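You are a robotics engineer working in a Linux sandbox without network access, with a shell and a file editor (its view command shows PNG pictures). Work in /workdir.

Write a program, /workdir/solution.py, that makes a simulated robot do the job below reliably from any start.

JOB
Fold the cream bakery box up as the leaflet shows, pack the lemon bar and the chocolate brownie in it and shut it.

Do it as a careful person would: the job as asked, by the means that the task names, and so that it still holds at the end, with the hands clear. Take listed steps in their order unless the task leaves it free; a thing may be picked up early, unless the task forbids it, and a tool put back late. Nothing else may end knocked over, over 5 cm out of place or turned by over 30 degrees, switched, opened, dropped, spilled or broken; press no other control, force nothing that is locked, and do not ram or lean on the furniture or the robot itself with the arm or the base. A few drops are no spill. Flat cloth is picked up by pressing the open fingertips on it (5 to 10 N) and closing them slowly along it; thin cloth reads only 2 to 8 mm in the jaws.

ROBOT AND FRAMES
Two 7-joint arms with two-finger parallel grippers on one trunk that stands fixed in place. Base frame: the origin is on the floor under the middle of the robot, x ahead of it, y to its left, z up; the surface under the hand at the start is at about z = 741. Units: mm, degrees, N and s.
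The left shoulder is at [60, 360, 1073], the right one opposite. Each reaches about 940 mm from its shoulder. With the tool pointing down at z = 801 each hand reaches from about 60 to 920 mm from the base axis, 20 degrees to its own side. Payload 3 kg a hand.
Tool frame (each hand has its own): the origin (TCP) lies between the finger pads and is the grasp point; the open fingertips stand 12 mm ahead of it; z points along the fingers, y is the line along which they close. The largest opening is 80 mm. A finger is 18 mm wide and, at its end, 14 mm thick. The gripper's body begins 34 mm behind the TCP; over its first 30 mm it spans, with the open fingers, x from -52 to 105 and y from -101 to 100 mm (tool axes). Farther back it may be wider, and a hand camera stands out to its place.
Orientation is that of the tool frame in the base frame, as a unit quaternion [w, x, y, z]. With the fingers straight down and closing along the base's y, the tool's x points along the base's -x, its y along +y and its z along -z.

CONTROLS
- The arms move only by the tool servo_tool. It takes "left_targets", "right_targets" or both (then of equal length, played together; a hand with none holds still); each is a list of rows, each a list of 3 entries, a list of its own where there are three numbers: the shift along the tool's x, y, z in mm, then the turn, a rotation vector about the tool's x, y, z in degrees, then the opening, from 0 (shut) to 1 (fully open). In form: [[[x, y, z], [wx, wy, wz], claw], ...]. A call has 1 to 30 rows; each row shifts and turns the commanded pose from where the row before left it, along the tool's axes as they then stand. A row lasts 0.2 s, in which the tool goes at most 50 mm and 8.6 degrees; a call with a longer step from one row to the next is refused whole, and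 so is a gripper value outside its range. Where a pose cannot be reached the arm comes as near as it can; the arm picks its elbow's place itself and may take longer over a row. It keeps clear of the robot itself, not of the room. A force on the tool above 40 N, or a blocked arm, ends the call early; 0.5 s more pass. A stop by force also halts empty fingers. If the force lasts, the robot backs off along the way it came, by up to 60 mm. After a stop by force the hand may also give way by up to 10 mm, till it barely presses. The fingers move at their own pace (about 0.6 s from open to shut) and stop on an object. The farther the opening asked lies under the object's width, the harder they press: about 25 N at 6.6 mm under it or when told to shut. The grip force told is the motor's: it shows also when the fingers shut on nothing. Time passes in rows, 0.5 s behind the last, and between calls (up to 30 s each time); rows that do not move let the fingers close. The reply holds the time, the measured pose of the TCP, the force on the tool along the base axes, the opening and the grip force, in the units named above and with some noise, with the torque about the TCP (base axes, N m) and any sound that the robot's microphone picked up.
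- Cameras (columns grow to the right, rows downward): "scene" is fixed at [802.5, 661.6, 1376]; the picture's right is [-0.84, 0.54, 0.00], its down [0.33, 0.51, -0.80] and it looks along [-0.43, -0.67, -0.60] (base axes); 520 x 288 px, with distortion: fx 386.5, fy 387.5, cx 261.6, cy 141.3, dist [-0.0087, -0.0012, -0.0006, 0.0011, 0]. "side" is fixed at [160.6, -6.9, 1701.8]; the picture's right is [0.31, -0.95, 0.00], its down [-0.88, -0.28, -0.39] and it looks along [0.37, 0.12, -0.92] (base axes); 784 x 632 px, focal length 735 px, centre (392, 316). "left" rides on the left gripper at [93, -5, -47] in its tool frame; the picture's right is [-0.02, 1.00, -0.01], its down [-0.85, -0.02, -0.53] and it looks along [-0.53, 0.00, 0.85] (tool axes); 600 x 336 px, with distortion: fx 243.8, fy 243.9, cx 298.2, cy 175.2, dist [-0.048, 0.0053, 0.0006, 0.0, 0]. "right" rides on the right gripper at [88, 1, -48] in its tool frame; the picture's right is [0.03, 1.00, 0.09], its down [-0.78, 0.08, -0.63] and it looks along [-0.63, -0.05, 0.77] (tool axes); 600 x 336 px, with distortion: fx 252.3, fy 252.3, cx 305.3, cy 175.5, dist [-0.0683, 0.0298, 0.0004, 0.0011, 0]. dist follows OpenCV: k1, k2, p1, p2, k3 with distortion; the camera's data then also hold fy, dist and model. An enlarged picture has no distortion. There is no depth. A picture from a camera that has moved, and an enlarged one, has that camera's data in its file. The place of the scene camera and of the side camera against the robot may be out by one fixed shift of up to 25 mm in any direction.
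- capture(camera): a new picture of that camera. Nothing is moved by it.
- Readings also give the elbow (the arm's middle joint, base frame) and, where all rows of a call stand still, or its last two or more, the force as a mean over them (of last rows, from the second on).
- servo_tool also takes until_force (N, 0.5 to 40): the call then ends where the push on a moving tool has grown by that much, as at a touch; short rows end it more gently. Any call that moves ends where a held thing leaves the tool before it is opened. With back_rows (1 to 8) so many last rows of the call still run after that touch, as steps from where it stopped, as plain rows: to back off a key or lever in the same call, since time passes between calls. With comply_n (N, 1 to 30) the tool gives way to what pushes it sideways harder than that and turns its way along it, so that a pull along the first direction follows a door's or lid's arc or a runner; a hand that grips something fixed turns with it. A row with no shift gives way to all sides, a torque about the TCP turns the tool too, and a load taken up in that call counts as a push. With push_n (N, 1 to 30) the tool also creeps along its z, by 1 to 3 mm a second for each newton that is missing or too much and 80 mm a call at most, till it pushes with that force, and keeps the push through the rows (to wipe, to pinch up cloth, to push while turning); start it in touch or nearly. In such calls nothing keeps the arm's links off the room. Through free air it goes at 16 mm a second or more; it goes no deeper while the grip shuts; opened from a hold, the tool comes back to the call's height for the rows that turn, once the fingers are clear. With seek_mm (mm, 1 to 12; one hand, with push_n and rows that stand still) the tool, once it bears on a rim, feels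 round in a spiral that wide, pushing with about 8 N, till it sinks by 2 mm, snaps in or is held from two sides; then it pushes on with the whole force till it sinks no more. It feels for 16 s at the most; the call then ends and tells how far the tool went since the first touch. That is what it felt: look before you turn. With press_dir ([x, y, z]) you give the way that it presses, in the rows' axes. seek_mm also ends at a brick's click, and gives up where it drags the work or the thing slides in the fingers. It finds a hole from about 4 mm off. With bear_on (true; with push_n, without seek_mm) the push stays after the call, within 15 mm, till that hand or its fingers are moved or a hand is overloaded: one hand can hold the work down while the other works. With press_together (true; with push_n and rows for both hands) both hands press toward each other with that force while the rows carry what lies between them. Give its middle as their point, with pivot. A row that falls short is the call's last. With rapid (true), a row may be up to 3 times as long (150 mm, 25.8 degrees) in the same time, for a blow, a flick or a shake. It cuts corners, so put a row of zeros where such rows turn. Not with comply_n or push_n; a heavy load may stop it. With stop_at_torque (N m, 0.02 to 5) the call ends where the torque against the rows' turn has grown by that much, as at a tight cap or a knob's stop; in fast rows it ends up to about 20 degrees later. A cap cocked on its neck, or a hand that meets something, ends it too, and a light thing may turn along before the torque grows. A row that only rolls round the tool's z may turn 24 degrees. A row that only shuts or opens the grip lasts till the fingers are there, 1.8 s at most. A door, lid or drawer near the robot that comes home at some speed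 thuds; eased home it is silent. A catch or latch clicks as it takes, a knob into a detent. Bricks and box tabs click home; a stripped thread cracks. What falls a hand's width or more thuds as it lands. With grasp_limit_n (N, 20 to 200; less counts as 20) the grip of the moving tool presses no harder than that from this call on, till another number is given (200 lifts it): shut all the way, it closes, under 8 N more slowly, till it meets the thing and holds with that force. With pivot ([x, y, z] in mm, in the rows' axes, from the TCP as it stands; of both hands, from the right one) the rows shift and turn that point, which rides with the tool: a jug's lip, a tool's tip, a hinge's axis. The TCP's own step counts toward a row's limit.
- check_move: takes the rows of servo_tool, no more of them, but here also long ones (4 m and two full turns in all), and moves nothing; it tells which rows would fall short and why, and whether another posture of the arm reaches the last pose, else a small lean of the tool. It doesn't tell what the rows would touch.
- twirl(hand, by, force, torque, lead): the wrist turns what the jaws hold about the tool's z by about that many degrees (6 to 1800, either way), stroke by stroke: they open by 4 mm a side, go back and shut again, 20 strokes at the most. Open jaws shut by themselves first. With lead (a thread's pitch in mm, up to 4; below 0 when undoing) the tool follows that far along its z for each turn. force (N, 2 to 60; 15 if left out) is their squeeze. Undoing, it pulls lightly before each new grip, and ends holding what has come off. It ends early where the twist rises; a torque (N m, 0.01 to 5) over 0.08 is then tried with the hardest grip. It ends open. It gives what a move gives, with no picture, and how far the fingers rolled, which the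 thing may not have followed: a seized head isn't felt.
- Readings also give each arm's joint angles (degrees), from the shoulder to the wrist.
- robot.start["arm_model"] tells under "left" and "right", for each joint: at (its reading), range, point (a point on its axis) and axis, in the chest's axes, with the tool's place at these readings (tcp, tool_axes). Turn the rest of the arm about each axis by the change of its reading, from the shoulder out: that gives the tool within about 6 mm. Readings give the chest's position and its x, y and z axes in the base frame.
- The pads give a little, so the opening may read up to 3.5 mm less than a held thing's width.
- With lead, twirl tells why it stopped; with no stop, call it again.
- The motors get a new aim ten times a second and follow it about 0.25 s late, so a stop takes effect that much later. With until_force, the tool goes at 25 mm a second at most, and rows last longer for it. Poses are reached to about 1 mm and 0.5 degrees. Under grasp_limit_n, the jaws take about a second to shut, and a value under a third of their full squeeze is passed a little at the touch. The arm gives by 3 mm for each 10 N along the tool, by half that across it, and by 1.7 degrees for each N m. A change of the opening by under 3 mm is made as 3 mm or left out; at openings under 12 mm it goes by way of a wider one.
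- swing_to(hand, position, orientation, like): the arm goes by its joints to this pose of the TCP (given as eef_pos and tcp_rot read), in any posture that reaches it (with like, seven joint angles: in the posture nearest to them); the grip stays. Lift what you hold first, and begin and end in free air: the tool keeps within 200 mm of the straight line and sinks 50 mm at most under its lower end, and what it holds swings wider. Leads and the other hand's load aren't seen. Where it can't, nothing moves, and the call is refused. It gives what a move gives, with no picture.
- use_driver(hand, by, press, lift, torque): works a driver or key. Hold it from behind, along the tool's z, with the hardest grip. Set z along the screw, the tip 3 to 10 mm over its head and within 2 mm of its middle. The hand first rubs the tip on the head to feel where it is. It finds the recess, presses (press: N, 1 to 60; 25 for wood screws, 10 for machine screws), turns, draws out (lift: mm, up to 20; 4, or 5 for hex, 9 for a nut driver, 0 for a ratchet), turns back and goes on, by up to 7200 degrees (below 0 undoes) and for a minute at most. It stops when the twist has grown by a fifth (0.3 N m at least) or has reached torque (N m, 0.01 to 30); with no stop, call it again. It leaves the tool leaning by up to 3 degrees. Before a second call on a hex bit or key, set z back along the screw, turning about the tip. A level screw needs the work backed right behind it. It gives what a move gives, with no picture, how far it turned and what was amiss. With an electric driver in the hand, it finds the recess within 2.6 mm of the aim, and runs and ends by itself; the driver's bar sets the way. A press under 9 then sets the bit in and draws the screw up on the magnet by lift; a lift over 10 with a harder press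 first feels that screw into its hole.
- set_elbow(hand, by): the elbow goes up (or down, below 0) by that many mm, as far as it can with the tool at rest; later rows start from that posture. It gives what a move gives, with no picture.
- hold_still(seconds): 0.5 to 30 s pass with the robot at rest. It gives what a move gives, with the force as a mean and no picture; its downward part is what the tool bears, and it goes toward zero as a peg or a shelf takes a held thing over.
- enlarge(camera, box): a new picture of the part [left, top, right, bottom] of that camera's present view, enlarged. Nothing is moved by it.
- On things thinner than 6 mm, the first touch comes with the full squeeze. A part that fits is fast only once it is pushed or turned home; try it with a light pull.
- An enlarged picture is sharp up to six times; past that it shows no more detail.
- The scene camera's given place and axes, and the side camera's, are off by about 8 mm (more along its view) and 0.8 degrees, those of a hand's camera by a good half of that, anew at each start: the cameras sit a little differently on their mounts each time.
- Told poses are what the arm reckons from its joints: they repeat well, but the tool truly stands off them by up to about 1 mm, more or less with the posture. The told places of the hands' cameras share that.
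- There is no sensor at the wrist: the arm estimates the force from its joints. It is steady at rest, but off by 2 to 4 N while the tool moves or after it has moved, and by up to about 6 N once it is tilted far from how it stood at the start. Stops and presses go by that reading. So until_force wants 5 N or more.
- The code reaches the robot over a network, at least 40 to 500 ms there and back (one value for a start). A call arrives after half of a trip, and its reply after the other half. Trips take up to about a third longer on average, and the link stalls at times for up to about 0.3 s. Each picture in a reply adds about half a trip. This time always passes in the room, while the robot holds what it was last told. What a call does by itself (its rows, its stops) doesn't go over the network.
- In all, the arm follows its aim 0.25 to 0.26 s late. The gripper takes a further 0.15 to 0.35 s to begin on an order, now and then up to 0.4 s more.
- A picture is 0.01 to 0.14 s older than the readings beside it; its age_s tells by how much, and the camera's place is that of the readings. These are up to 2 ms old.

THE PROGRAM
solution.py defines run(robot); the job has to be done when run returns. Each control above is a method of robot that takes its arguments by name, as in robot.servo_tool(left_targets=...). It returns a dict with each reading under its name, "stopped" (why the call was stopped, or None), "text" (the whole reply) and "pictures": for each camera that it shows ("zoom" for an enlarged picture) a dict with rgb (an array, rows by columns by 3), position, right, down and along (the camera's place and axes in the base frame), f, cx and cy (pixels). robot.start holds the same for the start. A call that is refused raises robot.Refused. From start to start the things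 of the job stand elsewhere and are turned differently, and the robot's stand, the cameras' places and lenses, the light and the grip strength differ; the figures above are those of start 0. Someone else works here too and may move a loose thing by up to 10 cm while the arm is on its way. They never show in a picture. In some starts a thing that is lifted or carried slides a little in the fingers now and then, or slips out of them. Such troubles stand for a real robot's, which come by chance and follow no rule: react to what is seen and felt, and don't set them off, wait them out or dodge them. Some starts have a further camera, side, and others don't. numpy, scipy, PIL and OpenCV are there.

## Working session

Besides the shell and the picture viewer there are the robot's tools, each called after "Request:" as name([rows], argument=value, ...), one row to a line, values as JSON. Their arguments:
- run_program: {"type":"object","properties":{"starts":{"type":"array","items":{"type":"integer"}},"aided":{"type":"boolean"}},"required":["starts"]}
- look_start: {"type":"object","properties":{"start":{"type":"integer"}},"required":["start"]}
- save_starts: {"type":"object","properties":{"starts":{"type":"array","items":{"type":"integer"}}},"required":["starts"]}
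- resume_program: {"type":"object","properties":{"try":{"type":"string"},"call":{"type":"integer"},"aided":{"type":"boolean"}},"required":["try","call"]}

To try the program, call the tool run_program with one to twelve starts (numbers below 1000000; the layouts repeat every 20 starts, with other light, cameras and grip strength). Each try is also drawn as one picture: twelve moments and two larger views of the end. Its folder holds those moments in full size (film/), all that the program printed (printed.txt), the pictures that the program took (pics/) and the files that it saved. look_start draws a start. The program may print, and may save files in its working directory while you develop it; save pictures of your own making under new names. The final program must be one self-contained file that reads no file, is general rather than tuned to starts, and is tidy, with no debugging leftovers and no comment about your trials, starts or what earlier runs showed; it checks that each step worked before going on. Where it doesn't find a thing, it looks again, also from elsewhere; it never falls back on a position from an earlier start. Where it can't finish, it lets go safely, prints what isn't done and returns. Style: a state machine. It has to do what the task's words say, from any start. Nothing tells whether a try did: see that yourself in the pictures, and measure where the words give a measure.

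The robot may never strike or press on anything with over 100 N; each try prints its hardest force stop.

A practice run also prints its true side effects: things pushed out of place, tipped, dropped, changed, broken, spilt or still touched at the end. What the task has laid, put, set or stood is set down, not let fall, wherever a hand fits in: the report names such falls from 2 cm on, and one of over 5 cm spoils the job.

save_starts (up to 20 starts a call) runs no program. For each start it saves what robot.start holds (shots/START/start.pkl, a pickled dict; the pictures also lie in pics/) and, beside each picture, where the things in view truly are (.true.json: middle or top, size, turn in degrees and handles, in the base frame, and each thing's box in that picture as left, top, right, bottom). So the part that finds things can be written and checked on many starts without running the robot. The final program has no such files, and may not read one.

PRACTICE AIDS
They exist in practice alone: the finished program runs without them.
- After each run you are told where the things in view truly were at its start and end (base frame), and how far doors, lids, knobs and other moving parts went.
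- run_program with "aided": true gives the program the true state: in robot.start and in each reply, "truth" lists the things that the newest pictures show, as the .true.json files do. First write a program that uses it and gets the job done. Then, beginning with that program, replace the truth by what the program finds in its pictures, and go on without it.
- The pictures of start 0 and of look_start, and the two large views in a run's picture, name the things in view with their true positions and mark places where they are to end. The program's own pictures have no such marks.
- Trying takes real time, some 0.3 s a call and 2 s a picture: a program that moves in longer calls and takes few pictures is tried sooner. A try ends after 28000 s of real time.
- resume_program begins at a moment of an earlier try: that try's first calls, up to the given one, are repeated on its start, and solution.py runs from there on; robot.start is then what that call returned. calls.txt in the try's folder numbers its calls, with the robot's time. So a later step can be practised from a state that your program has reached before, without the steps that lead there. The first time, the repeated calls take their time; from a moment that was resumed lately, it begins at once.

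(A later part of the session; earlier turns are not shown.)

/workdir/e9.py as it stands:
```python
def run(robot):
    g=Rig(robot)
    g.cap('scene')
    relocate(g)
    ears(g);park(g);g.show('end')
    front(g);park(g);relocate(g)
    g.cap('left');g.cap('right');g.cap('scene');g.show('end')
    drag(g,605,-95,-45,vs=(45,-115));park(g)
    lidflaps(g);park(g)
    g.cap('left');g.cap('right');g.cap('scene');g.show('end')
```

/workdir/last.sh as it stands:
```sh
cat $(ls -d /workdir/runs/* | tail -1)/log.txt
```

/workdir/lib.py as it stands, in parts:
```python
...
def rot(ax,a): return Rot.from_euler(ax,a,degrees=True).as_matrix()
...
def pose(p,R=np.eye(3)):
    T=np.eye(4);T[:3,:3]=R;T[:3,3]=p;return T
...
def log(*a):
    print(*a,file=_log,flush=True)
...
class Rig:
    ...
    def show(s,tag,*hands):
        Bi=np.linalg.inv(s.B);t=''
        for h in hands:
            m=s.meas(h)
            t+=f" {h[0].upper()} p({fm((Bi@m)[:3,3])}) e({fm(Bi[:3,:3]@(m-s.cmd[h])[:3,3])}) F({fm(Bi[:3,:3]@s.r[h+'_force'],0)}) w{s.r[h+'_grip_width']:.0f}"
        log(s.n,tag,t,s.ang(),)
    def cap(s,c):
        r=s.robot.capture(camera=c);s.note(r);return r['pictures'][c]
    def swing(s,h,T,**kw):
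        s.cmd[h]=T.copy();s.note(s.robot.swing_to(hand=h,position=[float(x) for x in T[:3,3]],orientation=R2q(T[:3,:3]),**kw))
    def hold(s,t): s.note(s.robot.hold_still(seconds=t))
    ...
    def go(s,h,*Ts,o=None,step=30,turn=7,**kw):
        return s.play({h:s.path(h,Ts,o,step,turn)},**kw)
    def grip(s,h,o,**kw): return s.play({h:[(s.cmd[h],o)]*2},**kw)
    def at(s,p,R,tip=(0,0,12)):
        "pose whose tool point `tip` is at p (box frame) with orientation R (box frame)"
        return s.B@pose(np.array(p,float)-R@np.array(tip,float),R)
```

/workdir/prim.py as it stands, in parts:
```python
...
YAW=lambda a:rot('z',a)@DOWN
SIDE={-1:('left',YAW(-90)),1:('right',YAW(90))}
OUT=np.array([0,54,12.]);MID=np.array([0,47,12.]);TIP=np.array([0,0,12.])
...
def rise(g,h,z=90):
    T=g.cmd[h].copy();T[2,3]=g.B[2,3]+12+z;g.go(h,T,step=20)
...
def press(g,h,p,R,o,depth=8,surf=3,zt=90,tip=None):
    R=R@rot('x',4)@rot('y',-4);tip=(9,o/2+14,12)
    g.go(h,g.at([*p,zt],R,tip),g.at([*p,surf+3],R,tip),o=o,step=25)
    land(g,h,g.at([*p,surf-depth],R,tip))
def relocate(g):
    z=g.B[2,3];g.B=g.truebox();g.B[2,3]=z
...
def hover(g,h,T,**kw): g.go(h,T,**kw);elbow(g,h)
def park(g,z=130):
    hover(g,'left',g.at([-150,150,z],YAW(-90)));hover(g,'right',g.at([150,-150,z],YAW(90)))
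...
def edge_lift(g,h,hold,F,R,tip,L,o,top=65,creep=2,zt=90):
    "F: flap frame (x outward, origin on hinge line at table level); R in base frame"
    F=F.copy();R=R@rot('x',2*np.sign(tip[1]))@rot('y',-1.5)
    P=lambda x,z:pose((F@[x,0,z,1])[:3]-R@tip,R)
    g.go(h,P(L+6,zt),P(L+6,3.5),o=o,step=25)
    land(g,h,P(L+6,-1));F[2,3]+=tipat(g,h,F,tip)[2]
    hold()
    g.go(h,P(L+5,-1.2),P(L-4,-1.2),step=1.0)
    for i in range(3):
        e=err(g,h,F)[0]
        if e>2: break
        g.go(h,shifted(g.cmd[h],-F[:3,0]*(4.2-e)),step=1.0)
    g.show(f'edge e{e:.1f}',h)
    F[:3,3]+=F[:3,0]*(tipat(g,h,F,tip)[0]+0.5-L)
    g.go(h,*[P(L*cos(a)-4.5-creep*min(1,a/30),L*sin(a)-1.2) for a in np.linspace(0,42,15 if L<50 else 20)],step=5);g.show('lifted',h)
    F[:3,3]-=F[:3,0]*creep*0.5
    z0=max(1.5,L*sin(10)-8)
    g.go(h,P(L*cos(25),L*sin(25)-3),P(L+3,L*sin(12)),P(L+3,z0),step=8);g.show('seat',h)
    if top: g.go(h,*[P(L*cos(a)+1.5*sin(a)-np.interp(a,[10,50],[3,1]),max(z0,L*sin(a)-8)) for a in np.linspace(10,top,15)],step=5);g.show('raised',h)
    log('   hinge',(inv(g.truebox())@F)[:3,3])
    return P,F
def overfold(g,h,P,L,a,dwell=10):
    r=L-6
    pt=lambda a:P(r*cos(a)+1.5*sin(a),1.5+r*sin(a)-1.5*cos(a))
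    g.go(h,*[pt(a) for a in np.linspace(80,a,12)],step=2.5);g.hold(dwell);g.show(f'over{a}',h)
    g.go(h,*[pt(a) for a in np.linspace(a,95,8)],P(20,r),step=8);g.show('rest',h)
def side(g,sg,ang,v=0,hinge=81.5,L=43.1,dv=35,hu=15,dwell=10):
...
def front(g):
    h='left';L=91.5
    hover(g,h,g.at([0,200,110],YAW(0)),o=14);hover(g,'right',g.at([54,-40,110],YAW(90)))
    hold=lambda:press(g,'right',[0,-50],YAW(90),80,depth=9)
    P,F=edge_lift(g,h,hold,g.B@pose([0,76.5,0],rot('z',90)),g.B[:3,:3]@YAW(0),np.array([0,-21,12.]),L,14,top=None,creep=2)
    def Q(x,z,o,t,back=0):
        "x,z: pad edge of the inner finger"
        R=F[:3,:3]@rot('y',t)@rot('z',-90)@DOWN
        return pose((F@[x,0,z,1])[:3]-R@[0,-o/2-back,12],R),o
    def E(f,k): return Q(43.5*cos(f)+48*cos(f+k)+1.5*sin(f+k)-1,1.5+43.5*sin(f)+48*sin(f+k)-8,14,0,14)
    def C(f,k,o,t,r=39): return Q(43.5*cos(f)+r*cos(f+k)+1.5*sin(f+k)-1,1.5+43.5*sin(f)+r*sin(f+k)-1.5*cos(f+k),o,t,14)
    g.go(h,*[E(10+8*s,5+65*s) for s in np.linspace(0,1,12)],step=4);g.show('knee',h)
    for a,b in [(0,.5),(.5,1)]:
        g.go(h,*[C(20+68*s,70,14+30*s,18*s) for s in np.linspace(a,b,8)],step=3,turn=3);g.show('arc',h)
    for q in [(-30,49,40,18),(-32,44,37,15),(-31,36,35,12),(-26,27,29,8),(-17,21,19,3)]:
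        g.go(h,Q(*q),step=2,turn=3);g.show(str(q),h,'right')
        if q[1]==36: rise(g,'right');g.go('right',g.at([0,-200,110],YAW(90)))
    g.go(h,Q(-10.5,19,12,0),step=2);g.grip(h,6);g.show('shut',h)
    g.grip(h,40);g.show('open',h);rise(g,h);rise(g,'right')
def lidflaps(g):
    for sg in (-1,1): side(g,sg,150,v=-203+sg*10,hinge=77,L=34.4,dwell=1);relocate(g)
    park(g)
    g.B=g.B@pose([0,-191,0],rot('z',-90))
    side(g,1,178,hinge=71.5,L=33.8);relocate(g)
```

Request:
resume_program(try="038_start10", call=63, aided=true)

```text
start 10: the program ran to its end; ended at 352 s after 78 calls; force stops 0; side effects: bake box front is still touched; bake box inner is still touched; picture: runs/039_start10/film.png
truly, at the start (base frame, mm): cream bakery box middle [472.0, -193.0, 736.0], turned -174.0 degrees; lemon bar middle [460.0, 151.0, 758.0], turned 55.0 degrees; cream bakery box inside top [472.0, -195.0, 738.0], turned -174.0 degrees; chocolate brownie middle [536.0, 123.0, 758.0], turned -91.0 degrees; serving board middle [506.0, 153.0, 740.0], turned -116.0 degrees; cream bakery box back wall middle [481.0, -291.0, 736.0], turned to -0.0 degrees (shut 90.0, open 0.0); cream bakery box left back ear middle [584.0, -281.0, 736.0], turned to 0.0 degrees (shut 90.0, open 0.0); cream bakery box left side middle [574.0, -183.0, 736.0], turned to 0.0 degrees (shut 90.0, open 0.0); cream bakery box right back ear middle [379.0, -301.0, 736.0], turned to 0.0 degrees (shut 90.0, open 0.0); cream bakery box right side middle [369.0, -203.0, 736.0], turned to 0.0 degrees (shut 90.0, open 0.0); cream bakery box lid middle [490.0, -384.0, 736.0], turned to 0.0 degrees (shut 90.0, open 0.0); cream bakery box left lid wing middle [583.0, -378.0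, 736.0], turned to 0.0 degrees (shut 90.0, open 0.0); cream bakery box front wall middle [462.0, -96.0, 736.0], turned to -0.0 degrees (shut 90.0, open 0.0); cream bakery box right lid wing middle [398.0, -396.0, 736.0], turned to 0.0 degrees (shut 90.0, open 0.0); cream bakery box wall top middle [460.0, -71.0, 736.0], turned to -0.0 degrees (shut 90.0, open 0.0); cream bakery box left front ear middle [565.0, -84.0, 736.0], turned to -0.0 degrees (shut 90.0, open 0.0)
truly, at the end (base frame, mm): cream bakery box middle [462.0, -218.0, 736.0], turned 130.0 degrees; lemon bar middle [460.0, 151.0, 758.0], turned 55.0 degrees; cream bakery box inside top [460.0, -219.0, 738.0], turned 130.0 degrees; chocolate brownie middle [536.0, 123.0, 758.0], turned -91.0 degrees; cream bakery box wall top middle [517.0, -171.0, 779.0], turned to 97.1 degrees (shut 90.0, open 0.0); cream bakery box inner wall middle [499.0, -187.0, 772.0], turned to 9.4 degrees (shut 90.0, open 0.0); cream bakery box front wall middle [520.0, -169.0, 758.0], turned to 90.7 degrees (shut 90.0, open 0.0); cream bakery box left front ear middle [552.0, -213.0, 758.0], turned to 92.9 degrees (shut 90.0, open 0.0); cream bakery box right front ear middle [481.0, -130.0, 758.0], turned to 92.8 degrees (shut 90.0, open 0.0); cream bakery box left side middle [514.0, -280.0, 758.0], turned to 90.5 degrees (shut 90.0, open 0.0); cream bakery box right side middle [409.0, -156.0, 758.0], turned to 90.5 degrees (shut 90.0, open 0.0); cream bakery box lid middle [316.0, -342.0, 736.0], turned to -0.0 degrees (shut 90.0, open 0.0); cream bakery box back wall middle [387.0, -282.0, 736.0], turned to 0.0 degrees (shut 90.0, open 0.0); cream bakery box left lid wing middle [374.0, -415.0, 737.0], turned to 0.1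 degrees (shut 90.0, open 0.0); cream bakery box lid flap middle [248.0, -399.0, 736.0], turned to -0.0 degrees (shut 90.0, open 0.0); cream bakery box left back ear middle [441.0, -310.0, 758.0], turned to 85.6 degrees (shut 90.0, open 0.0)
truly, parts that move: cream bakery box back wall turns from 90 (shut) to 0 (open) degrees: -0 at the start, -0.1 to -0 on the way, 0 at the end; cream bakery box left back ear turns from 90 (shut) to 0 (open) degrees: 0 at the start, -31 to 164.6 on the way, 85.6 at the end; cream bakery box left side turns from 90 (shut) to 0 (open) degrees: 0 at the start, 0 to 147.2 on the way, 90.5 at the end; cream bakery box right back ear turns from 90 (shut) to 0 (open) degrees: 0 at the start, -27.9 to 162.8 on the way, 85.3 at the end; cream bakery box right side turns from 90 (shut) to 0 (open) degrees: 0 at the start, 0 to 146.5 on the way, 90.5 at the end; cream bakery box lid turns from 90 (shut) to 0 (open) degrees: 0 at the start, 0 to 0.1 on the way, -0 at the end; cream bakery box left lid wing turns from 90 (shut) to 0 (open) degrees: 0 at the start, 0 to 0.1 on the way, 0.1 at the end; cream bakery box front wall turns from 90 (shut) to 0 (open) degrees: -0 at the start, -0.1 to 90.9 on the way, 90.7 at the end
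```

```bash
cd /workdir && ./last.sh | grep -v "elbow\|seat\|raised\|edge e"
```

```text
resumed /workdir/runs/038_start10/states.pkl
70 ear45  R p(79.3,117.0,25.4) e(0.1,0.2,0.2) F(1,2,-1) w29 Ls=88 Rs=87 Lfe=46 Rfe=-13 Lbe=-15 Rbe=-13 box(465,-219,737,-48,t0)
71 ear120  R p(84.5,67.4,25.7) e(-0.0,-0.1,0.7) F(-2,1,0) w60 Ls=88 Rs=87 Lfe=122 Rfe=-13 Lbe=-15 Rbe=-13 box(465,-219,737,-48,t0)
73 pinch  R p(75.1,44.2,24.8) e(-0.4,-0.3,-0.2) F(-1,0,-1) w15 Ls=87 Rs=87 Lfe=163 Rfe=-13 Lbe=-15 Rbe=-13 box(463,-219,737,-49,t0)
74 ear rest  R p(84.3,97.2,101.6) e(-0.1,-0.3,-0.4) F(0,-0,-1) w60 Ls=84 Rs=87 Lfe=88 Rfe=-13 Lbe=-15 Rbe=-13 box(463,-219,737,-49,t0)
84 ear45  R p(83.1,-113.4,25.6) e(-0.3,-0.9,0.4) F(1,-1,-1) w30 Ls=87 Rs=87 Lfe=88 Rfe=-13 Lbe=46 Rbe=-13 box(464,-219,736,-49,t0)
85 ear120  R p(84.3,-67.8,25.1) e(-0.1,-0.2,0.1) F(0,-2,0) w60 Ls=89 Rs=87 Lfe=88 Rfe=-13 Lbe=118 Rbe=-13 box(464,-219,736,-49,t0)
87 pinch  R p(76.5,-45.0,25.6) e(1.0,-0.5,0.6) F(1,-2,0) w14 Ls=92 Rs=87 Lfe=88 Rfe=-13 Lbe=165 Rbe=-13 box(464,-219,736,-49,t0)
88 ear rest  R p(84.7,-97.6,102.2) e(0.1,-0.1,0.2) F(-0,-0,-1) w60 Ls=86 Rs=87 Lfe=88 Rfe=-13 Lbe=86 Rbe=-13 box(463,-219,736,-50,t0)
98 ear45  L p(-79.5,117.4,25.5) e(-0.4,0.5,0.2) F(-3,-1,-0) w30 Ls=86 Rs=88 Lfe=88 Rfe=45 Lbe=86 Rbe=-13 box(462,-219,736,-49,t0)
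99 ear120  L p(-85.0,67.1,25.2) e(-0.5,-0.4,0.2) F(-1,0,1) w60 Ls=86 Rs=89 Lfe=88 Rfe=124 Lbe=86 Rbe=-13 box(462,-219,736,-49,t0)
101 pinch  L p(-75.5,44.7,25.5) e(-0.0,0.2,0.5) F(-1,-0,-1) w16 Ls=86 Rs=88 Lfe=88 Rfe=162 Lbe=86 Rbe=-13 box(462,-219,736,-49,t0)
102 ear rest  L p(-85.0,98.0,102.1) e(-0.5,0.4,0.1) F(-2,-0,-1) w59 Ls=86 Rs=86 Lfe=88 Rfe=87 Lbe=86 Rbe=-13 box(462,-219,736,-49,t0)
111 ear45  L p(-83.9,-112.0,25.6) e(-0.6,0.6,0.3) F(-2,-0,-1) w30 Ls=86 Rs=88 Lfe=88 Rfe=87 Lbe=86 Rbe=46 box(462,-219,737,-50,t0)
112 ear120  L p(-84.5,-68.0,25.4) e(0.0,-0.5,0.4) F(-0,-1,-0) w60 Ls=86 Rs=89 Lfe=88 Rfe=87 Lbe=86 Rbe=122 box(462,-219,737,-50,t0)
114 pinch  L p(-75.4,-44.6,25.3) e(0.1,-0.0,0.3) F(-1,-1,-0) w15 Ls=86 Rs=89 Lfe=88 Rfe=87 Lbe=86 Rbe=163 box(462,-219,737,-50,t0)
115 ear rest  L p(-85.1,-97.2,102.5) e(-0.7,0.3,0.5) F(-1,-0,-1) w60 Ls=86 Rs=84 Lfe=88 Rfe=87 Lbe=86 Rbe=85 box(462,-219,737,-50,t0)
121 end  Ls=86 Rs=84 Rfe=87 Lbe=86 box(462,-219,737,-50,t0)
131 lifted  L p(-0.9,161.5,74.8) e(-0.6,2.9,0.9) F(-3,6,4) w13 Ls=86 Rs=84 Lfe=88 Rfe=87 Lbe=86 Rbe=85 F=30 T=15 I=14 box(462,-218,736,-50,t0)
   hinge [ 0.8 74.9  1.1]
133 knee  L p(0.0,141.8,69.7) e(0.0,1.6,1.7) F(-1,2,1) w14 Ls=86 Rs=84 Lfe=88 Rfe=87 Lbe=86 Rbe=85 F=24 T=50 I=14 box(462,-218,736,-50,t0)
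134 arc  L p(0.0,109.5,79.2) e(-0.0,-0.1,0.9) F(-1,2,2) w30 Ls=86 Rs=84 Lfe=88 Rfe=87 Lbe=86 Rbe=85 F=59 T=57 I=9 box(462,-218,736,-50,t0)
135 arc  L p(-0.3,79.1,63.0) e(-0.3,0.7,0.6) F(-2,3,1) w43 Ls=86 Rs=84 Lfe=93 Rfe=96 Lbe=86 Rbe=85 F=91 T=58 I=9 box(462,-218,736,-50,t0)
136 (-30, 49, 40, 18)  L p(-0.2,69.5,57.6) e(-0.2,1.2,2.2) F(-1,2,3) w40 R p(52.3,-42.1,17.5) e(-0.7,-0.2,7.2) F(0,-3,20) w80 Ls=86 Rs=86 Lfe=96 Rfe=98 Lbe=86 Rbe=85 F=91 T=70 I=11 box(462,-218,736,-50,t0)
137 (-32, 44, 37, 15)  L p(0.1,64.8,54.0) e(0.1,0.3,2.1) F(-2,1,3) w37 R p(52.3,-42.1,17.5) e(-0.7,-0.2,7.2) F(0,-4,20) w80 Ls=88 Rs=87 Lfe=97 Rfe=99 Lbe=86 Rbe=85 F=91 T=79 I=12 box(462,-218,736,-50,t0)
138 (-31, 36, 35, 12)  L p(0.0,63.8,47.4) e(0.0,-0.3,2.2) F(-0,-0,4) w34 R p(52.3,-42.1,17.5) e(-0.7,-0.2,7.2) F(0,-4,20) w80 Ls=90 Rs=90 Lfe=94 Rfe=96 Lbe=86 Rbe=85 F=91 T=92 I=12 box(462,-218,736,-50,t0)
   SHORT right [-13.5  -4.7   2. ]  | 
140 short  L p(0.2,63.7,46.1) e(0.2,-0.5,0.9) F(-1,-1,3) w34 R p(4.7,-186.6,120.0) e(4.7,13.5,-2.0) F(1,-1,-1) w80 Ls=90 Rs=90 Lfe=93 Rfe=93 Lbe=86 F=91 T=97 I=9 box(462,-218,736,-50,t0)
[36.5, 51.0, 13.9, 87.4, 1.8, 43.4, -6.0] [-52.1, -61.8, 85.3, 173.7, 82.2, 62.0, -85.1]
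right hand would fall short: row 1 (row 1: joint 4 at its end (1 is at the shoulder); short by 13.0 mm and 1.0 degrees; another posture of the arm reaches the last pose)
```

```bash
cd /workdir && sed -i "s/g.go('right',g.at(\[0,-200,110\],YAW(90)))/g.go('right',g.at([130,-130,110],YAW(90)))/" prim.py && sed -i "/ears(g);park/d" e9.py && cat lib.py prim.py e9.py > solution.py; grep -n "" runs/039_start10/calls.txt | sed -n '1,3p;118,126p'
```

```text
1:1 0.1 s capture
2:2 5.1 s servo_tool
3:3 6.5 s swing_to
118:118 292.1 s servo_tool
119:119 294.7 s servo_tool
120:120 295.9 s servo_tool
121:121 297.5 s swing_to
122:122 301.2 s servo_tool
123:123 302.6 s swing_to
124:124 304.4 s servo_tool
125:125 305.5 s swing_to
126:126 307.3 s servo_tool
```

Request:
resume_program(try="039_start10", call=123, aided=true)

```text
start 10: the program crashed; ended at 503 s after 83 calls; force stops 0; side effects: none; picture: runs/040_start10/film.png
truly, at the start (base frame, mm): cream bakery box middle [472.0, -193.0, 736.0], turned -174.0 degrees; lemon bar middle [460.0, 151.0, 758.0], turned 55.0 degrees; cream bakery box inside top [472.0, -195.0, 738.0], turned -174.0 degrees; chocolate brownie middle [536.0, 123.0, 758.0], turned -91.0 degrees; serving board middle [506.0, 153.0, 740.0], turned -116.0 degrees; cream bakery box back wall middle [481.0, -291.0, 736.0], turned to -0.0 degrees (shut 90.0, open 0.0); cream bakery box left back ear middle [584.0, -281.0, 736.0], turned to 0.0 degrees (shut 90.0, open 0.0); cream bakery box left side middle [574.0, -183.0, 736.0], turned to 0.0 degrees (shut 90.0, open 0.0); cream bakery box right back ear middle [379.0, -301.0, 736.0], turned to 0.0 degrees (shut 90.0, open 0.0); cream bakery box right side middle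 [369.0, -203.0, 736.0], turned to 0.0 degrees (shut 90.0, open 0.0); cream bakery box lid middle [490.0, -384.0, 736.0], turned to 0.0 degrees (shut 90.0, open 0.0); cream bakery box left lid wing middle [583.0, -378.0, 736.0], turned to 0.0 degrees (shut 90.0, open 0.0); cream bakery box front wall middle [462.0, -96.0, 736.0], turned to -0.0 degrees (shut 90.0, open 0.0); cream bakery box right lid wing middle [398.0, -396.0, 736.0], turned to 0.0 degrees (shut 90.0, open 0.0); cream bakery box wall top middle [460.0, -71.0, 736.0], turned to -0.0 degrees (shut 90.0, open 0.0); cream bakery box left front ear middle [565.0, -84.0, 736.0], turned to -0.0 degrees (shut 90.0, open 0.0)
truly, at the end (base frame, mm): cream bakery box middle [613.0, -115.0, 737.0], turned 128.0 degrees; lemon bar middle [460.0, 151.0, 758.0], turned 55.0 degrees; cream bakery box inside top [612.0, -116.0, 738.0], turned 128.0 degrees; chocolate brownie middle [536.0, 123.0, 758.0], turned -91.0 degrees; cream bakery box lid flap middle [394.0, -288.0, 737.0], turned to 1.0 degrees (shut 90.0, open 0.0); cream bakery box right front ear middle [637.0, -25.0, 759.0], turned to 87.2 degrees (shut 90.0, open 0.0); cream bakery box inner wall middle [682.0, -60.0, 790.0], turned to 31.3 degrees (shut 90.0, open 0.0); cream bakery box wall top middle [694.0, -50.0, 772.0], turned to 55.8 degrees (shut 90.0, open 0.0); cream bakery box right lid wing middle [411.0, -172.0, 752.0], turned to 77.5 degrees (shut 90.0, open 0.0); serving board middle [506.0, 153.0, 740.0], turned -116.0 degrees; cream bakery box front wall middle [684.0, -58.0, 753.0], turned to 49.1 degrees (shut 90.0, open 0.0); cream bakery box right side middle [562.0, -50.0, 758.0], turned to 87.4 degrees (shut 90.0, open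 0.0); cream bakery box lid middle [463.0, -233.0, 736.0], turned to 0.0 degrees (shut 90.0, open 0.0); cream bakery box left lid wing middle [510.0, -298.0, 753.0], turned to 79.4 degrees (shut 90.0, open 0.0); cream bakery box left front ear middle [705.0, -112.0, 759.0], turned to 87.9 degrees (shut 90.0, open 0.0); cream bakery box right back ear middle [518.0, -116.0, 759.0], turned to 85.1 degrees (shut 90.0, open 0.0)
truly, parts that move: cream bakery box back wall turns from 90 (shut) to 0 (open) degrees: -0 at the start, -0.1 to -0 on the way, -0 at the end; cream bakery box left back ear turns from 90 (shut) to 0 (open) degrees: 0 at the start, -14.8 to 164.6 on the way, 85.4 at the end; cream bakery box left side turns from 90 (shut) to 0 (open) degrees: 0 at the start, 0 to 92.1 on the way, 87.8 at the end; cream bakery box right back ear turns from 90 (shut) to 0 (open) degrees: 0 at the start, -13.2 to 162.8 on the way, 85.1 at the end; cream bakery box right side turns from 90 (shut) to 0 (open) degrees: 0 at the start, 0 to 90.6 on the way, 87.4 at the end; cream bakery box lid turns from 90 (shut) to 0 (open) degrees: 0 at the start, 0 to 0.1 on the way, 0 at the end; cream bakery box left lid wing turns from 90 (shut) to 0 (open) degrees: 0 at the start, 0 to 143.8 on the way, 79.4 at the end; cream bakery box front wall turns from 90 (shut) to 0 (open) degrees: -0 at the start, -0.1 to 90.9 on the way, 49.1 at the end
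Traceback (most recent call last):
  File "solution.py", line 248, in run
    lidflaps(g);park(g)
    ~~~~~~~~^^^
  File "solution.py", line 240, in lidflaps
    side(g,1,178,hinge=71.5,L=33.8);relocate(g)
    ~~~~^^^^^^^^^^^^^^^^^^^^^^^^^^^
  File "solution.py", line 193, in side
    hover(g,h,g.at([sg*(hinge+L+6),v-sg*dv,110],R,OUT),o=80)
    ~~~~~^^^^^^^^^^^^^^^^^^^^^^^^^^^^^^^^^^^^^^^^^^^^^^^^^^^
  File "solution.py", line 151, in hover
    def hover(g,h,T,**kw): g.go(h,T,**kw);elbow(g,h)
                                          ~~~~~^^^^^
  File "solution.py", line 150, in elbow
    g.swing(h,g.cmd[h],like=q.tolist());log('   elbow',h,q0,g.r[h+'_joint angles'])
                            ^^^^^^^^
AttributeError: 'NoneType' object has no attribute 'tolist'
```

```bash
cd /workdir && ./last.sh | grep -v "elbow\|seat\|raised\|edge e" | sed 's/Lbe=8. Rbe=8. //'
```

```text
resumed /workdir/runs/039_start10/states.pkl
133 lifted  L p(-1.0,162.0,74.4) e(-0.7,3.2,0.7) F(-2,6,3) w13 Ls=86 Rs=84 Lfe=88 Rfe=87 F=29 T=15 I=13 box(462,-218,736,-50,t0)
   hinge [ 0.8 75.   0.9]
135 knee  L p(0.2,141.7,69.9) e(0.2,1.5,2.1) F(-3,3,2) w14 Ls=86 Rs=84 Lfe=88 Rfe=87 F=23 T=51 I=14 box(462,-218,736,-50,t0)
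136 arc  L p(-0.2,110.2,78.8) e(-0.2,0.5,0.7) F(-0,1,2) w28 Ls=86 Rs=84 Lfe=88 Rfe=87 F=56 T=60 I=10 box(462,-218,736,-50,t0)
137 arc  L p(-0.1,79.2,63.2) e(-0.1,0.7,1.0) F(1,-0,2) w44 Ls=86 Rs=84 Lfe=93 Rfe=96 F=91 T=58 I=8 box(462,-218,736,-50,t0)
138 (-30, 49, 40, 18)  L p(0.1,70.7,57.4) e(0.1,2.3,2.2) F(-1,2,4) w40 R p(52.6,-41.8,17.5) e(-0.4,0.1,7.2) F(1,-3,21) w80 Ls=87 Rs=86 Lfe=95 Rfe=98 F=91 T=70 I=10 box(462,-218,736,-50,t0)
139 (-32, 44, 37, 15)  L p(-0.1,65.8,53.6) e(-0.1,1.1,1.9) F(-2,2,4) w37 R p(52.7,-41.7,17.5) e(-0.3,0.2,7.2) F(0,-3,21) w80 Ls=88 Rs=87 Lfe=97 Rfe=99 F=91 T=79 I=12 box(462,-218,736,-50,t0)
140 (-31, 36, 35, 12)  L p(0.3,64.0,46.8) e(0.3,-0.3,1.8) F(-0,0,4) w34 R p(52.6,-41.8,17.5) e(-0.4,0.1,7.2) F(0,-3,21) w80 Ls=90 Rs=91 Lfe=94 Rfe=96 F=91 T=94 I=12 box(462,-218,736,-50,t0)
   stopped: stopped in row 4 (left hand): the held thing left the tool; the commanded pose is now the measured one
144 (-26, 27, 29, 8)  L p(0.3,66.2,40.8) e(0.4,0.5,3.0) F(-3,-1,6) w28 R p(129.7,-129.8,122.3) e(-0.1,-0.0,0.1) F(-0,-1,-1) w80 Ls=90 Rs=90 Lfe=91 Rfe=91 F=91 T=99 I=28 box(462,-218,736,-50,t0)
145 (-17, 21, 19, 3)  L p(0.9,68.4,35.6) e(0.9,-0.4,2.2) F(-3,-2,5) w19 R p(129.8,-129.9,122.3) e(-0.1,-0.1,0.1) F(-0,-1,-1) w80 Ls=90 Rs=90 Lfe=90 Rfe=90 F=90 T=98 I=56 box(461,-218,736,-50,t0)
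147 shut  L p(0.9,69.2,35.5) e(0.9,-1.9,3.6) F(0,-3,7) w18 Ls=90 Rs=90 Lfe=90 Rfe=90 F=90 T=98 I=57 box(462,-217,736,-50,t0)
148 open  L p(0.6,69.1,36.3) e(0.6,-2.0,4.4) F(0,-1,0) w40 Ls=89 Rs=89 Lfe=89 Rfe=89 F=86 T=86 I=49 box(463,-216,736,-50,t0)
156 end  Ls=88 Rs=88 Rfe=87 Lbe=85 F=52 T=57 I=32 box(460,-218,737,-50,t0)
166 dragged  L p(-55.8,220.7,18.8) e(1.2,-1.6,3.4) F(0,-5,5) w80 R p(60.7,87.3,17.9) e(-0.3,-1.0,2.6) F(-1,-6,7) w80 Ls=88 Rs=87 Lfe=88 Rfe=87 F=49 T=57 I=32 box(604,-105,736,-48,t0)
180 lifted  L p(-154.1,-174.9,34.0) e(-4.7,2.8,-2.5) F(-14,5,0) w78 Ls=88 Rs=87 Rfe=87 I=31 flap=1 Rw=32 box(611,-110,737,-50,t0)
   hinge [ -80.1 -182.2    0.8]
184 over150  L p(-104.7,-178.5,34.7) e(0.9,-0.7,3.0) F(-2,-2,4) w80 Ls=88 Rs=87 Rfe=87 F=49 I=31 flap=1 Rw=140 box(612,-111,737,-50,t0)
185 rest  L p(-149.2,-177.5,43.3) e(0.2,0.1,0.2) F(-0,1,0) w80 Ls=88 Rs=87 Rfe=87 I=31 flap=1 Rw=78 box(612,-111,737,-50,t0)
[44.9, 33.1, 10.6, 121.1, -9.0, 28.1, -76.0] [-2.3, 23.9, 0.2, 151.7, -35.2, -0.9, -9.1]
196 lifted  R p(153.3,-230.6,37.5) e(3.9,-2.3,1.4) F(10,-4,2) w78 Ls=88 Rs=87 Rfe=87 F=49 I=31 flap=1 Lw=41 Rw=78 box(613,-114,737,-51,t0)
   hinge [  75.4 -225.7    0.5]
200 over150  R p(106.3,-228.2,33.4) e(0.8,0.1,2.1) F(2,-1,4) w80 Ls=88 Rs=87 Rfe=87 F=49 I=31 flap=1 Lw=144 Rw=78 box(613,-115,737,-52,t0)
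201 rest  R p(148.8,-228.5,43.1) e(-0.5,-0.3,0.4) F(-1,-1,-1) w80 Ls=88 Rs=87 Rfe=87 F=49 I=31 flap=1 Lw=80 Rw=78 box(613,-115,737,-52,t0)
[42.0, 47.0, 11.4, 99.2, -7.5, 37.3, -83.7] [-26.0, 25.0, 19.2, 140.8, -32.4, 15.3, -17.4]
```

```bash
cd /workdir && python - <<'E'
s=open('prim.py').read()
s=s.replace("        g.swing(h,g.cmd[h],like","        if q is not None: g.swing(h,g.cmd[h],like")
s=s.replace("(-26,27,29,8),(-17,21,19,3)]:","(-28,26,31,6),(-26,17,28,0),(-25,10,26,0)]:")
s=s.replace("g.show(str(q),h,'right')","g.show(str(q),h)")
s=s.replace("""    g.go(h,Q(-10.5,19,12,0),step=2);g.grip(h,6);g.show('shut',h)
""","""    g.go(h,Q(-21,12,22,0),Q(-10.5,12.5,12,0),step=2);g.grip(h,0);g.show('shut',h)
    for t in (-6,6,-10,10,0):
        if g.r[h+'_grip_width']<11: break
        g.go(h,Q(-10.5,12.5,12,t)[0],turn=2);g.show(f'rock {t} {g.r[h+"_gripper_force"]}',h)
    if g.r[h+'_grip_width']>11: g.grip(h,0,grasp_limit_n=60);g.hold(1);g.show(f'hard {g.r[h+"_gripper_force"]}',h)
""")
s=s.replace("g.grip(h,40);g.show('open',h)","g.grip(h,20);g.show('open',h)")
open('prim.py','w').write(s)
E
cat lib.py prim.py e9.py > solution.py
```

```text
(no output)
```

Request:
resume_program(try="039_start10", call=123, aided=true)

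```text
start 10: the program ran to its end; ended at 519 s after 93 calls; force stops 0; side effects: bake box left back ear is still touched; picture: runs/041_start10/film.png
truly, at the start (base frame, mm): cream bakery box middle [472.0, -193.0, 736.0], turned -174.0 degrees; lemon bar middle [460.0, 151.0, 758.0], turned 55.0 degrees; cream bakery box inside top [472.0, -195.0, 738.0], turned -174.0 degrees; chocolate brownie middle [536.0, 123.0, 758.0], turned -91.0 degrees; serving board middle [506.0, 153.0, 740.0], turned -116.0 degrees; cream bakery box back wall middle [481.0, -291.0, 736.0], turned to -0.0 degrees (shut 90.0, open 0.0); cream bakery box left back ear middle [584.0, -281.0, 736.0], turned to 0.0 degrees (shut 90.0, open 0.0); cream bakery box left side middle [574.0, -183.0, 736.0], turned to 0.0 degrees (shut 90.0, open 0.0); cream bakery box right back ear middle [379.0, -301.0, 736.0], turned to 0.0 degrees (shut 90.0, open 0.0); cream bakery box right side middle [369.0, -203.0, 736.0], turned to 0.0 degrees (shut 90.0, open 0.0); cream bakery box lid middle [490.0, -384.0, 736.0], turned to 0.0 degrees (shut 90.0, open 0.0); cream bakery box left lid wing middle [583.0, -378.0, 736.0], turned to 0.0 degrees (shut 90.0, open 0.0); cream bakery box front wall middle [462.0, -96.0, 736.0], turned to -0.0 degrees (shut 90.0, open 0.0); cream bakery box right lid wing middle [398.0, -396.0, 736.0], turned to 0.0 degrees (shut 90.0, open 0.0); cream bakery box wall top middle [460.0, -71.0, 736.0], turned to -0.0 degrees (shut 90.0, open 0.0); cream bakery box left front ear middle [565.0, -84.0, 736.0], turned to -0.0 degrees (shut 90.0, open 0.0)
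truly, at the end (base frame, mm): cream bakery box middle [616.0, -118.0, 736.0], turned 129.0 degrees; lemon bar middle [460.0, 151.0, 758.0], turned 55.0 degrees; cream bakery box inside top [615.0, -119.0, 738.0], turned 129.0 degrees; chocolate brownie middle [536.0, 123.0, 758.0], turned -91.0 degrees; cream bakery box back wall middle [540.0, -181.0, 736.0], turned to 0.1 degrees (shut 90.0, open 0.0); cream bakery box left back ear middle [594.0, -209.0, 757.0], turned to 86.2 degrees (shut 90.0, open 0.0); cream bakery box lid flap middle [399.0, -295.0, 737.0], turned to -0.0 degrees (shut 90.0, open 0.0); cream bakery box lid middle [468.0, -239.0, 737.0], turned to -0.1 degrees (shut 90.0, open 0.0); cream bakery box left lid wing middle [516.0, -303.0, 753.0], turned to 79.9 degrees (shut 90.0, open 0.0); cream bakery box right back ear middle [521.0, -121.0, 758.0], turned to 85.0 degrees (shut 90.0, open 0.0); cream bakery box left side middle [667.0, -181.0, 758.0], turned to 92.0 degrees (shut 90.0, open 0.0); cream bakery box right lid wing middle [415.0, -179.0, 752.0], turned to 77.9 degrees (shut 90.0, open 0.0); cream bakery box right side middle [564.0, -55.0, 758.0], turned to 88.6 degrees (shut 90.0, open 0.0); cream bakery box inner wall middle [670.0, -74.0, 759.0], turned to 98.2 degrees (shut 90.0, open 0.0); cream bakery box wall top middle [673.0, -72.0, 780.0], turned to 80.8 degrees (shut 90.0, open 0.0); cream bakery box front wall middle [676.0, -70.0, 758.0], turned to 89.4 degrees (shut 90.0, open 0.0)
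truly, parts that move: cream bakery box back wall turns from 90 (shut) to 0 (open) degrees: -0 at the start, -0 to 0.1 on the way, 0.1 at the end; cream bakery box left back ear turns from 90 (shut) to 0 (open) degrees: 0 at the start, 0 to 86.2 on the way, 86.2 at the end; cream bakery box left side turns from 90 (shut) to 0 (open) degrees: 0 at the start, 0 to 92 on the way, 92 at the end; cream bakery box right back ear turns from 90 (shut) to 0 (open) degrees: 0 at the start, 0 to 85.4 on the way, 85 at the end; cream bakery box right side turns from 90 (shut) to 0 (open) degrees: 0 at the start, 0 to 90.4 on the way, 88.6 at the end; cream bakery box lid turns from 90 (shut) to 0 (open) degrees: 0 at the start, -0.1 to 0.1 on the way, -0.1 at the end; cream bakery box left lid wing turns from 90 (shut) to 0 (open) degrees: 0 at the start, 0 to 144.8 on the way, 79.9 at the end; cream bakery box front wall turns from 90 (shut) to 0 (open) degrees: -0 at the start, -0 to 90.9 on the way, 89.4 at the end
```

```bash
cd /workdir && ./last.sh | grep -v "elbow\|seat\|raised\|edge e" | sed 's/Lbe=8. Rbe=8. //' | tail -n +8
```

```text
141 (-32, 44, 37, 15)  L p(0.3,64.2,54.3) e(0.4,-0.5,2.6) F(-1,1,3) w36 Ls=87 Rs=87 Lfe=98 Rfe=99 F=91 T=78 I=11 box(462,-218,736,-49,t0)
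142 (-31, 36, 35, 12)  L p(0.7,63.8,47.9) e(0.7,-0.5,2.9) F(-3,0,5) w36 Ls=90 Rs=90 Lfe=97 Rfe=98 F=91 T=90 I=13 box(462,-218,736,-49,t0)
145 (-28, 26, 31, 6)  L p(0.5,64.2,41.0) e(0.5,-0.1,3.8) F(-1,0,6) w31 Ls=90 Rs=90 Lfe=90 Rfe=90 F=91 T=98 I=24 box(462,-217,736,-49,t0)
146 (-26, 17, 28, 0)  L p(1.0,64.2,33.8) e(1.0,0.5,3.9) F(-2,2,6) w28 Ls=90 Rs=90 Lfe=90 Rfe=90 F=91 T=98 I=42 box(461,-217,736,-50,t0)
   stopped: stopped in row 4 (left hand): the held thing left the tool; the commanded pose is now the measured one
   stopped: stopped in row 1 (left hand): the held thing left the tool; the commanded pose is now the measured one
149 (-25, 10, 26, 0)  L p(-0.2,63.4,23.6) e(-0.1,-0.3,0.7) F(0,-0,1) w26 Ls=90 Rs=90 Lfe=90 Rfe=90 F=89 T=97 I=58 box(459,-218,736,-50,t0)
   stopped: stopped in row 5 (left hand): the held thing left the tool; the commanded pose is now the measured one
    152 heard: click, click
152 shut  L p(-0.1,71.3,25.2) e(-0.1,0.1,-0.2) F(-2,-0,-0) w9 Ls=89 Rs=89 Lfe=90 Rfe=90 F=90 T=81 I=100 box(458,-218,737,-50,t0)
153 open  L p(-0.2,71.2,25.2) e(-0.2,0.0,-0.2) F(-2,-1,-0) w20 Ls=89 Rs=89 Lfe=90 Rfe=90 F=89 T=81 I=98 box(459,-218,737,-50,t0)
161 end  Ls=89 Rs=89 Rfe=90 Lbe=85 F=89 T=81 I=98 box(459,-218,737,-50,t0)
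171 dragged  L p(-55.4,222.1,18.7) e(1.0,-0.9,3.3) F(-2,-3,6) w79 R p(61.2,88.7,18.2) e(-0.5,-0.4,2.9) F(-0,-6,8) w80 Ls=89 Rs=89 Rfe=90 F=89 T=81 I=98 box(603,-104,736,-48,t0)
186 lifted  L p(-154.0,-175.2,34.9) e(-4.4,2.5,-1.5) F(-13,5,1) w78 Ls=89 Rs=89 Rfe=90 I=98 flap=1 Rw=34 box(609,-110,737,-50,t0)
   hinge [ -78.7 -182.     0.7]
190 over150  L p(-105.1,-178.9,34.6) e(0.5,-1.2,3.0) F(-2,-0,3) w79 Ls=89 Rs=89 Rfe=90 T=81 I=98 flap=1 Rw=141 box(610,-110,736,-50,t0)
191 rest  L p(-150.1,-177.6,43.2) e(-0.7,0.1,0.2) F(-0,-0,-1) w80 Ls=89 Rs=89 Rfe=90 I=98 flap=1 Rw=78 box(610,-110,737,-50,t0)
[49.3, 32.7, 6.6, 121.3, -3.8, 28.1, -79.7] [-1.3, 23.8, -0.4, 152.2, -33.0, -1.2, -10.6]
202 lifted  R p(154.8,-230.6,37.8) e(4.2,-2.2,1.3) F(11,-7,2) w78 Ls=89 Rs=89 Rfe=90 T=81 I=98 flap=1 Lw=42 Rw=78 box(610,-112,737,-51,t0)
   hinge [  77.4 -226.3    0.7]
206 over150  R p(107.4,-228.1,33.4) e(0.7,0.2,1.8) F(4,-2,4) w80 Ls=89 Rs=89 Rfe=90 T=81 I=98 flap=1 Lw=145 Rw=78 box(611,-114,737,-51,t0)
207 rest  R p(150.4,-228.3,42.9) e(-0.1,-0.0,-0.2) F(-0,0,-1) w80 Ls=89 Rs=89 Rfe=90 T=81 I=98 flap=1 Lw=80 Rw=78 box(611,-114,737,-51,t0)
[45.7, 46.1, 7.5, 100.0, -2.6, 36.7, -86.8] [-25.7, 24.9, 18.8, 141.0, -32.9, 15.1, -16.9]
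   SHORT left [  2.7  -1.5 -18. ]  | , 1.0]]
217 short  L p(-68.2,39.8,40.2) e(-0.2,3.9,17.8) F(1,-8,30) w80 R p(160.7,-31.9,14.0) e(-4.2,3.4,1.2) F(1,1,3) w80 Ls=92 Rs=89 F=89 T=81 I=98 Lw=80 Rw=78 box(616,-118,736,-51,t0)
[32.7, 68.4, 32.6, 61.0, -41.2, 64.3, -161.7] [-67.3, -57.3, 117.5, 164.8, 105.1, 49.8, 0.6]
every row is in reach
```

```bash
cd /workdir
python - <<'E'
s=open('prim.py').read()
s=s.replace("@rot('y',-1.5)","@rot('y',1.5 if tip[0]<0 else -1.5)")
s=s[:s.index('def lidflaps')]+'''def flap(g,ang=184):
    h,R=SIDE[1];k,Rk=SIDE[-1];tip=np.array([-9,54,12.])
    hover(g,h,g.at([27,-303,110],R,tip),o=80);hover(g,k,g.at([-20,-165,110],Rk,OUT),o=80)
    P,F=edge_lift(g,h,lambda:press(g,k,[-20,-163],Rk,80,depth=9),g.B@pose([27,-262.5,0],rot('z',-90)),g.B[:3,:3]@R,tip,33.8,80)
    overfold(g,h,P,33.8,ang);rise(g,h);rise(g,k);relocate(g)
def rewing(g,sg,ang):
    h,R=SIDE[sg];k,Rk=SIDE[-sg];v=-203+sg*10
    hover(g,h,g.at([sg*100,v-sg*35,110],R,OUT),o=80);hover(g,k,g.at([-sg*15,v+sg*35,110],Rk,OUT),o=80)
    press(g,k,[-sg*15,v+sg*44],Rk,80,depth=7)
    P=lambda x,z:g.at([sg*(77+x),v-sg*35,z+.7],R@rot('x',2)@rot('y',-1.5),OUT)
    g.go(h,P(25,30));overfold(g,h,P,34.4,ang);rise(g,h);rise(g,k);relocate(g)
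def lidflaps(g):
    for sg in (-1,1): side(g,sg,166,v=-203+sg*10,hinge=77,L=34.4);relocate(g)
    flap(g)
def pack(g,name,u):
    h='left';b=g.truth[name];w=b['size'][1];by=np.degrees(np.arctan2(g.B[1,0],g.B[0,0]))-90
    yaw=(b['yaw']+150)%180-150;z0=b['foot_top_z'][0]
    A=lambda z:pose([*b['centre'][:2],z0+z+12],YAW(yaw))
    g.go(h,A(130),o=w+14);g.hold(1);f0=g.r[h+'_force'][2];g.go(h,A(8),step=12)
    g.grip(h,w+6)
    for d in np.arange(1.5,-4,-.5):
        g.grip(h,w+d);g.hold(.6);log(name,w,d,g.r[h+'_grip_width'],g.r[h+'_gripper_force'],g.r[h+'_force'])
        if g.r[h+'_gripper_force']>2.5: break
        g.grip(h,w+d+3.5)
    g.go(h,A(130),step=10);g.hold(1);log('weight',g.r[h+'_force'][2]-f0,g.r[h+'_gripper_force'],g.truth[name])
    g.go(h,g.at([u,-2,120],YAW(-90)),step=15,turn=5);g.go(h,g.at([u,-2,11],YAW(-90)),step=6);g.show('placed',h)
    g.grip(h,w+4);rise(g,h);g.cap('left');log(g.truth[name])
'''
open('prim.py','w').write(s)
E
cat > e9.py <<'E'
def run(robot):
    g=Rig(robot)
    g.cap('side');g.cap('scene');relocate(g)
    rewing(g,-1,166);rewing(g,1,166)
    flap(g);park(g)
    g.cap('left');g.cap('right');g.cap('scene');g.show('end')
    pack(g,'lemon bar',-33);relocate(g);pack(g,'chocolate brownie',34);park(g)
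    g.cap('left');g.cap('right');g.cap('scene');g.show('end')
E
cat lib.py prim.py e9.py > solution.py
```

```text
(no output)
```

Request:
resume_program(try="041_start10", call=209, aided=true)

```text
start 10: the program ran to its end; ended at 750 s after 114 calls; force stops 0; side effects: none; picture: runs/042_start10/film.png
truly, at the start (base frame, mm): cream bakery box middle [472.0, -193.0, 736.0], turned -174.0 degrees; lemon bar middle [460.0, 151.0, 758.0], turned 55.0 degrees; cream bakery box inside top [472.0, -195.0, 738.0], turned -174.0 degrees; chocolate brownie middle [536.0, 123.0, 758.0], turned -91.0 degrees; serving board middle [506.0, 153.0, 740.0], turned -116.0 degrees; cream bakery box back wall middle [481.0, -291.0, 736.0], turned to -0.0 degrees (shut 90.0, open 0.0); cream bakery box left back ear middle [584.0, -281.0, 736.0], turned to 0.0 degrees (shut 90.0, open 0.0); cream bakery box left side middle [574.0, -183.0, 736.0], turned to 0.0 degrees (shut 90.0, open 0.0); cream bakery box right back ear middle [379.0, -301.0, 736.0], turned to 0.0 degrees (shut 90.0, open 0.0); cream bakery box right side middle [369.0, -203.0, 736.0], turned to 0.0 degrees (shut 90.0, open 0.0); cream bakery box lid middle [490.0, -384.0, 736.0], turned to 0.0 degrees (shut 90.0, open 0.0); cream bakery box left lid wing middle [583.0, -378.0, 736.0], turned to 0.0 degrees (shut 90.0, open 0.0); cream bakery box front wall middle [462.0, -96.0, 736.0], turned to -0.0 degrees (shut 90.0, open 0.0); cream bakery box right lid wing middle [398.0, -396.0, 736.0], turned to 0.0 degrees (shut 90.0, open 0.0); cream bakery box wall top middle [460.0, -71.0, 736.0], turned to -0.0 degrees (shut 90.0, open 0.0); cream bakery box left front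 ear middle [565.0, -84.0, 736.0], turned to -0.0 degrees (shut 90.0, open 0.0)
truly, at the end (base frame, mm): cream bakery box middle [613.0, -114.0, 736.0], turned 129.0 degrees; lemon bar middle [590.0, -89.0, 750.0], turned 39.0 degrees; cream bakery box inside top [612.0, -115.0, 738.0], turned 129.0 degrees; chocolate brownie middle [632.0, -142.0, 750.0], turned -141.0 degrees; cream bakery box left lid wing middle [510.0, -294.0, 753.0], turned to 97.7 degrees (shut 90.0, open 0.0); cream bakery box left back ear middle [591.0, -206.0, 759.0], turned to 85.3 degrees (shut 90.0, open 0.0); cream bakery box right front ear middle [635.0, -25.0, 759.0], turned to 89.5 degrees (shut 90.0, open 0.0); cream bakery box wall top middle [670.0, -67.0, 780.0], turned to 80.8 degrees (shut 90.0, open 0.0); serving board middle [506.0, 153.0, 740.0], turned -116.0 degrees; cream bakery box right side middle [561.0, -50.0, 758.0], turned to 88.6 degrees (shut 90.0, open 0.0); cream bakery box left side middle [665.0, -177.0, 758.0], turned to 88.4 degrees (shut 90.0, open 0.0); cream bakery box front wall middle [672.0, -65.0, 758.0], turned to 89.4 degrees (shut 90.0, open 0.0); cream bakery box inner wall middle [667.0, -70.0, 759.0], turned to 98.1 degrees (shut 90.0, open 0.0); cream bakery box lid middle [465.0, -234.0, 736.0], turned to -0.0 degrees (shut 90.0, open 0.0); cream bakery box back wall middle [537.0, -176.0, 736.0], turned to 0.0 degrees (shut 90.0, open 0.0); cream bakery box lid flap middle [396.0, -290.0, 737.0], turned to 0.8 degrees (shut 90.0, open 0.0)
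truly, parts that move: cream bakery box back wall turns from 90 (shut) to 0 (open) degrees: -0 at the start, -0 to -0 on the way, 0 at the end; cream bakery box left back ear turns from 90 (shut) to 0 (open) degrees: 0 at the start, 0 to 85.6 on the way, 85.3 at the end; cream bakery box left side turns from 90 (shut) to 0 (open) degrees: 0 at the start, 0 to 90.5 on the way, 88.4 at the end; cream bakery box right back ear turns from 90 (shut) to 0 (open) degrees: 0 at the start, 0 to 85.4 on the way, 85 at the end; cream bakery box right side turns from 90 (shut) to 0 (open) degrees: 0 at the start, 0 to 90.4 on the way, 88.6 at the end; cream bakery box lid turns from 90 (shut) to 0 (open) degrees: 0 at the start, -0.1 to 0.1 on the way, -0 at the end; cream bakery box left lid wing turns from 90 (shut) to 0 (open) degrees: 0 at the start, 0 to 163.1 on the way, 97.7 at the end; cream bakery box front wall turns from 90 (shut) to 0 (open) degrees: -0 at the start, -0 to 90.9 on the way, 89.4 at the end
```

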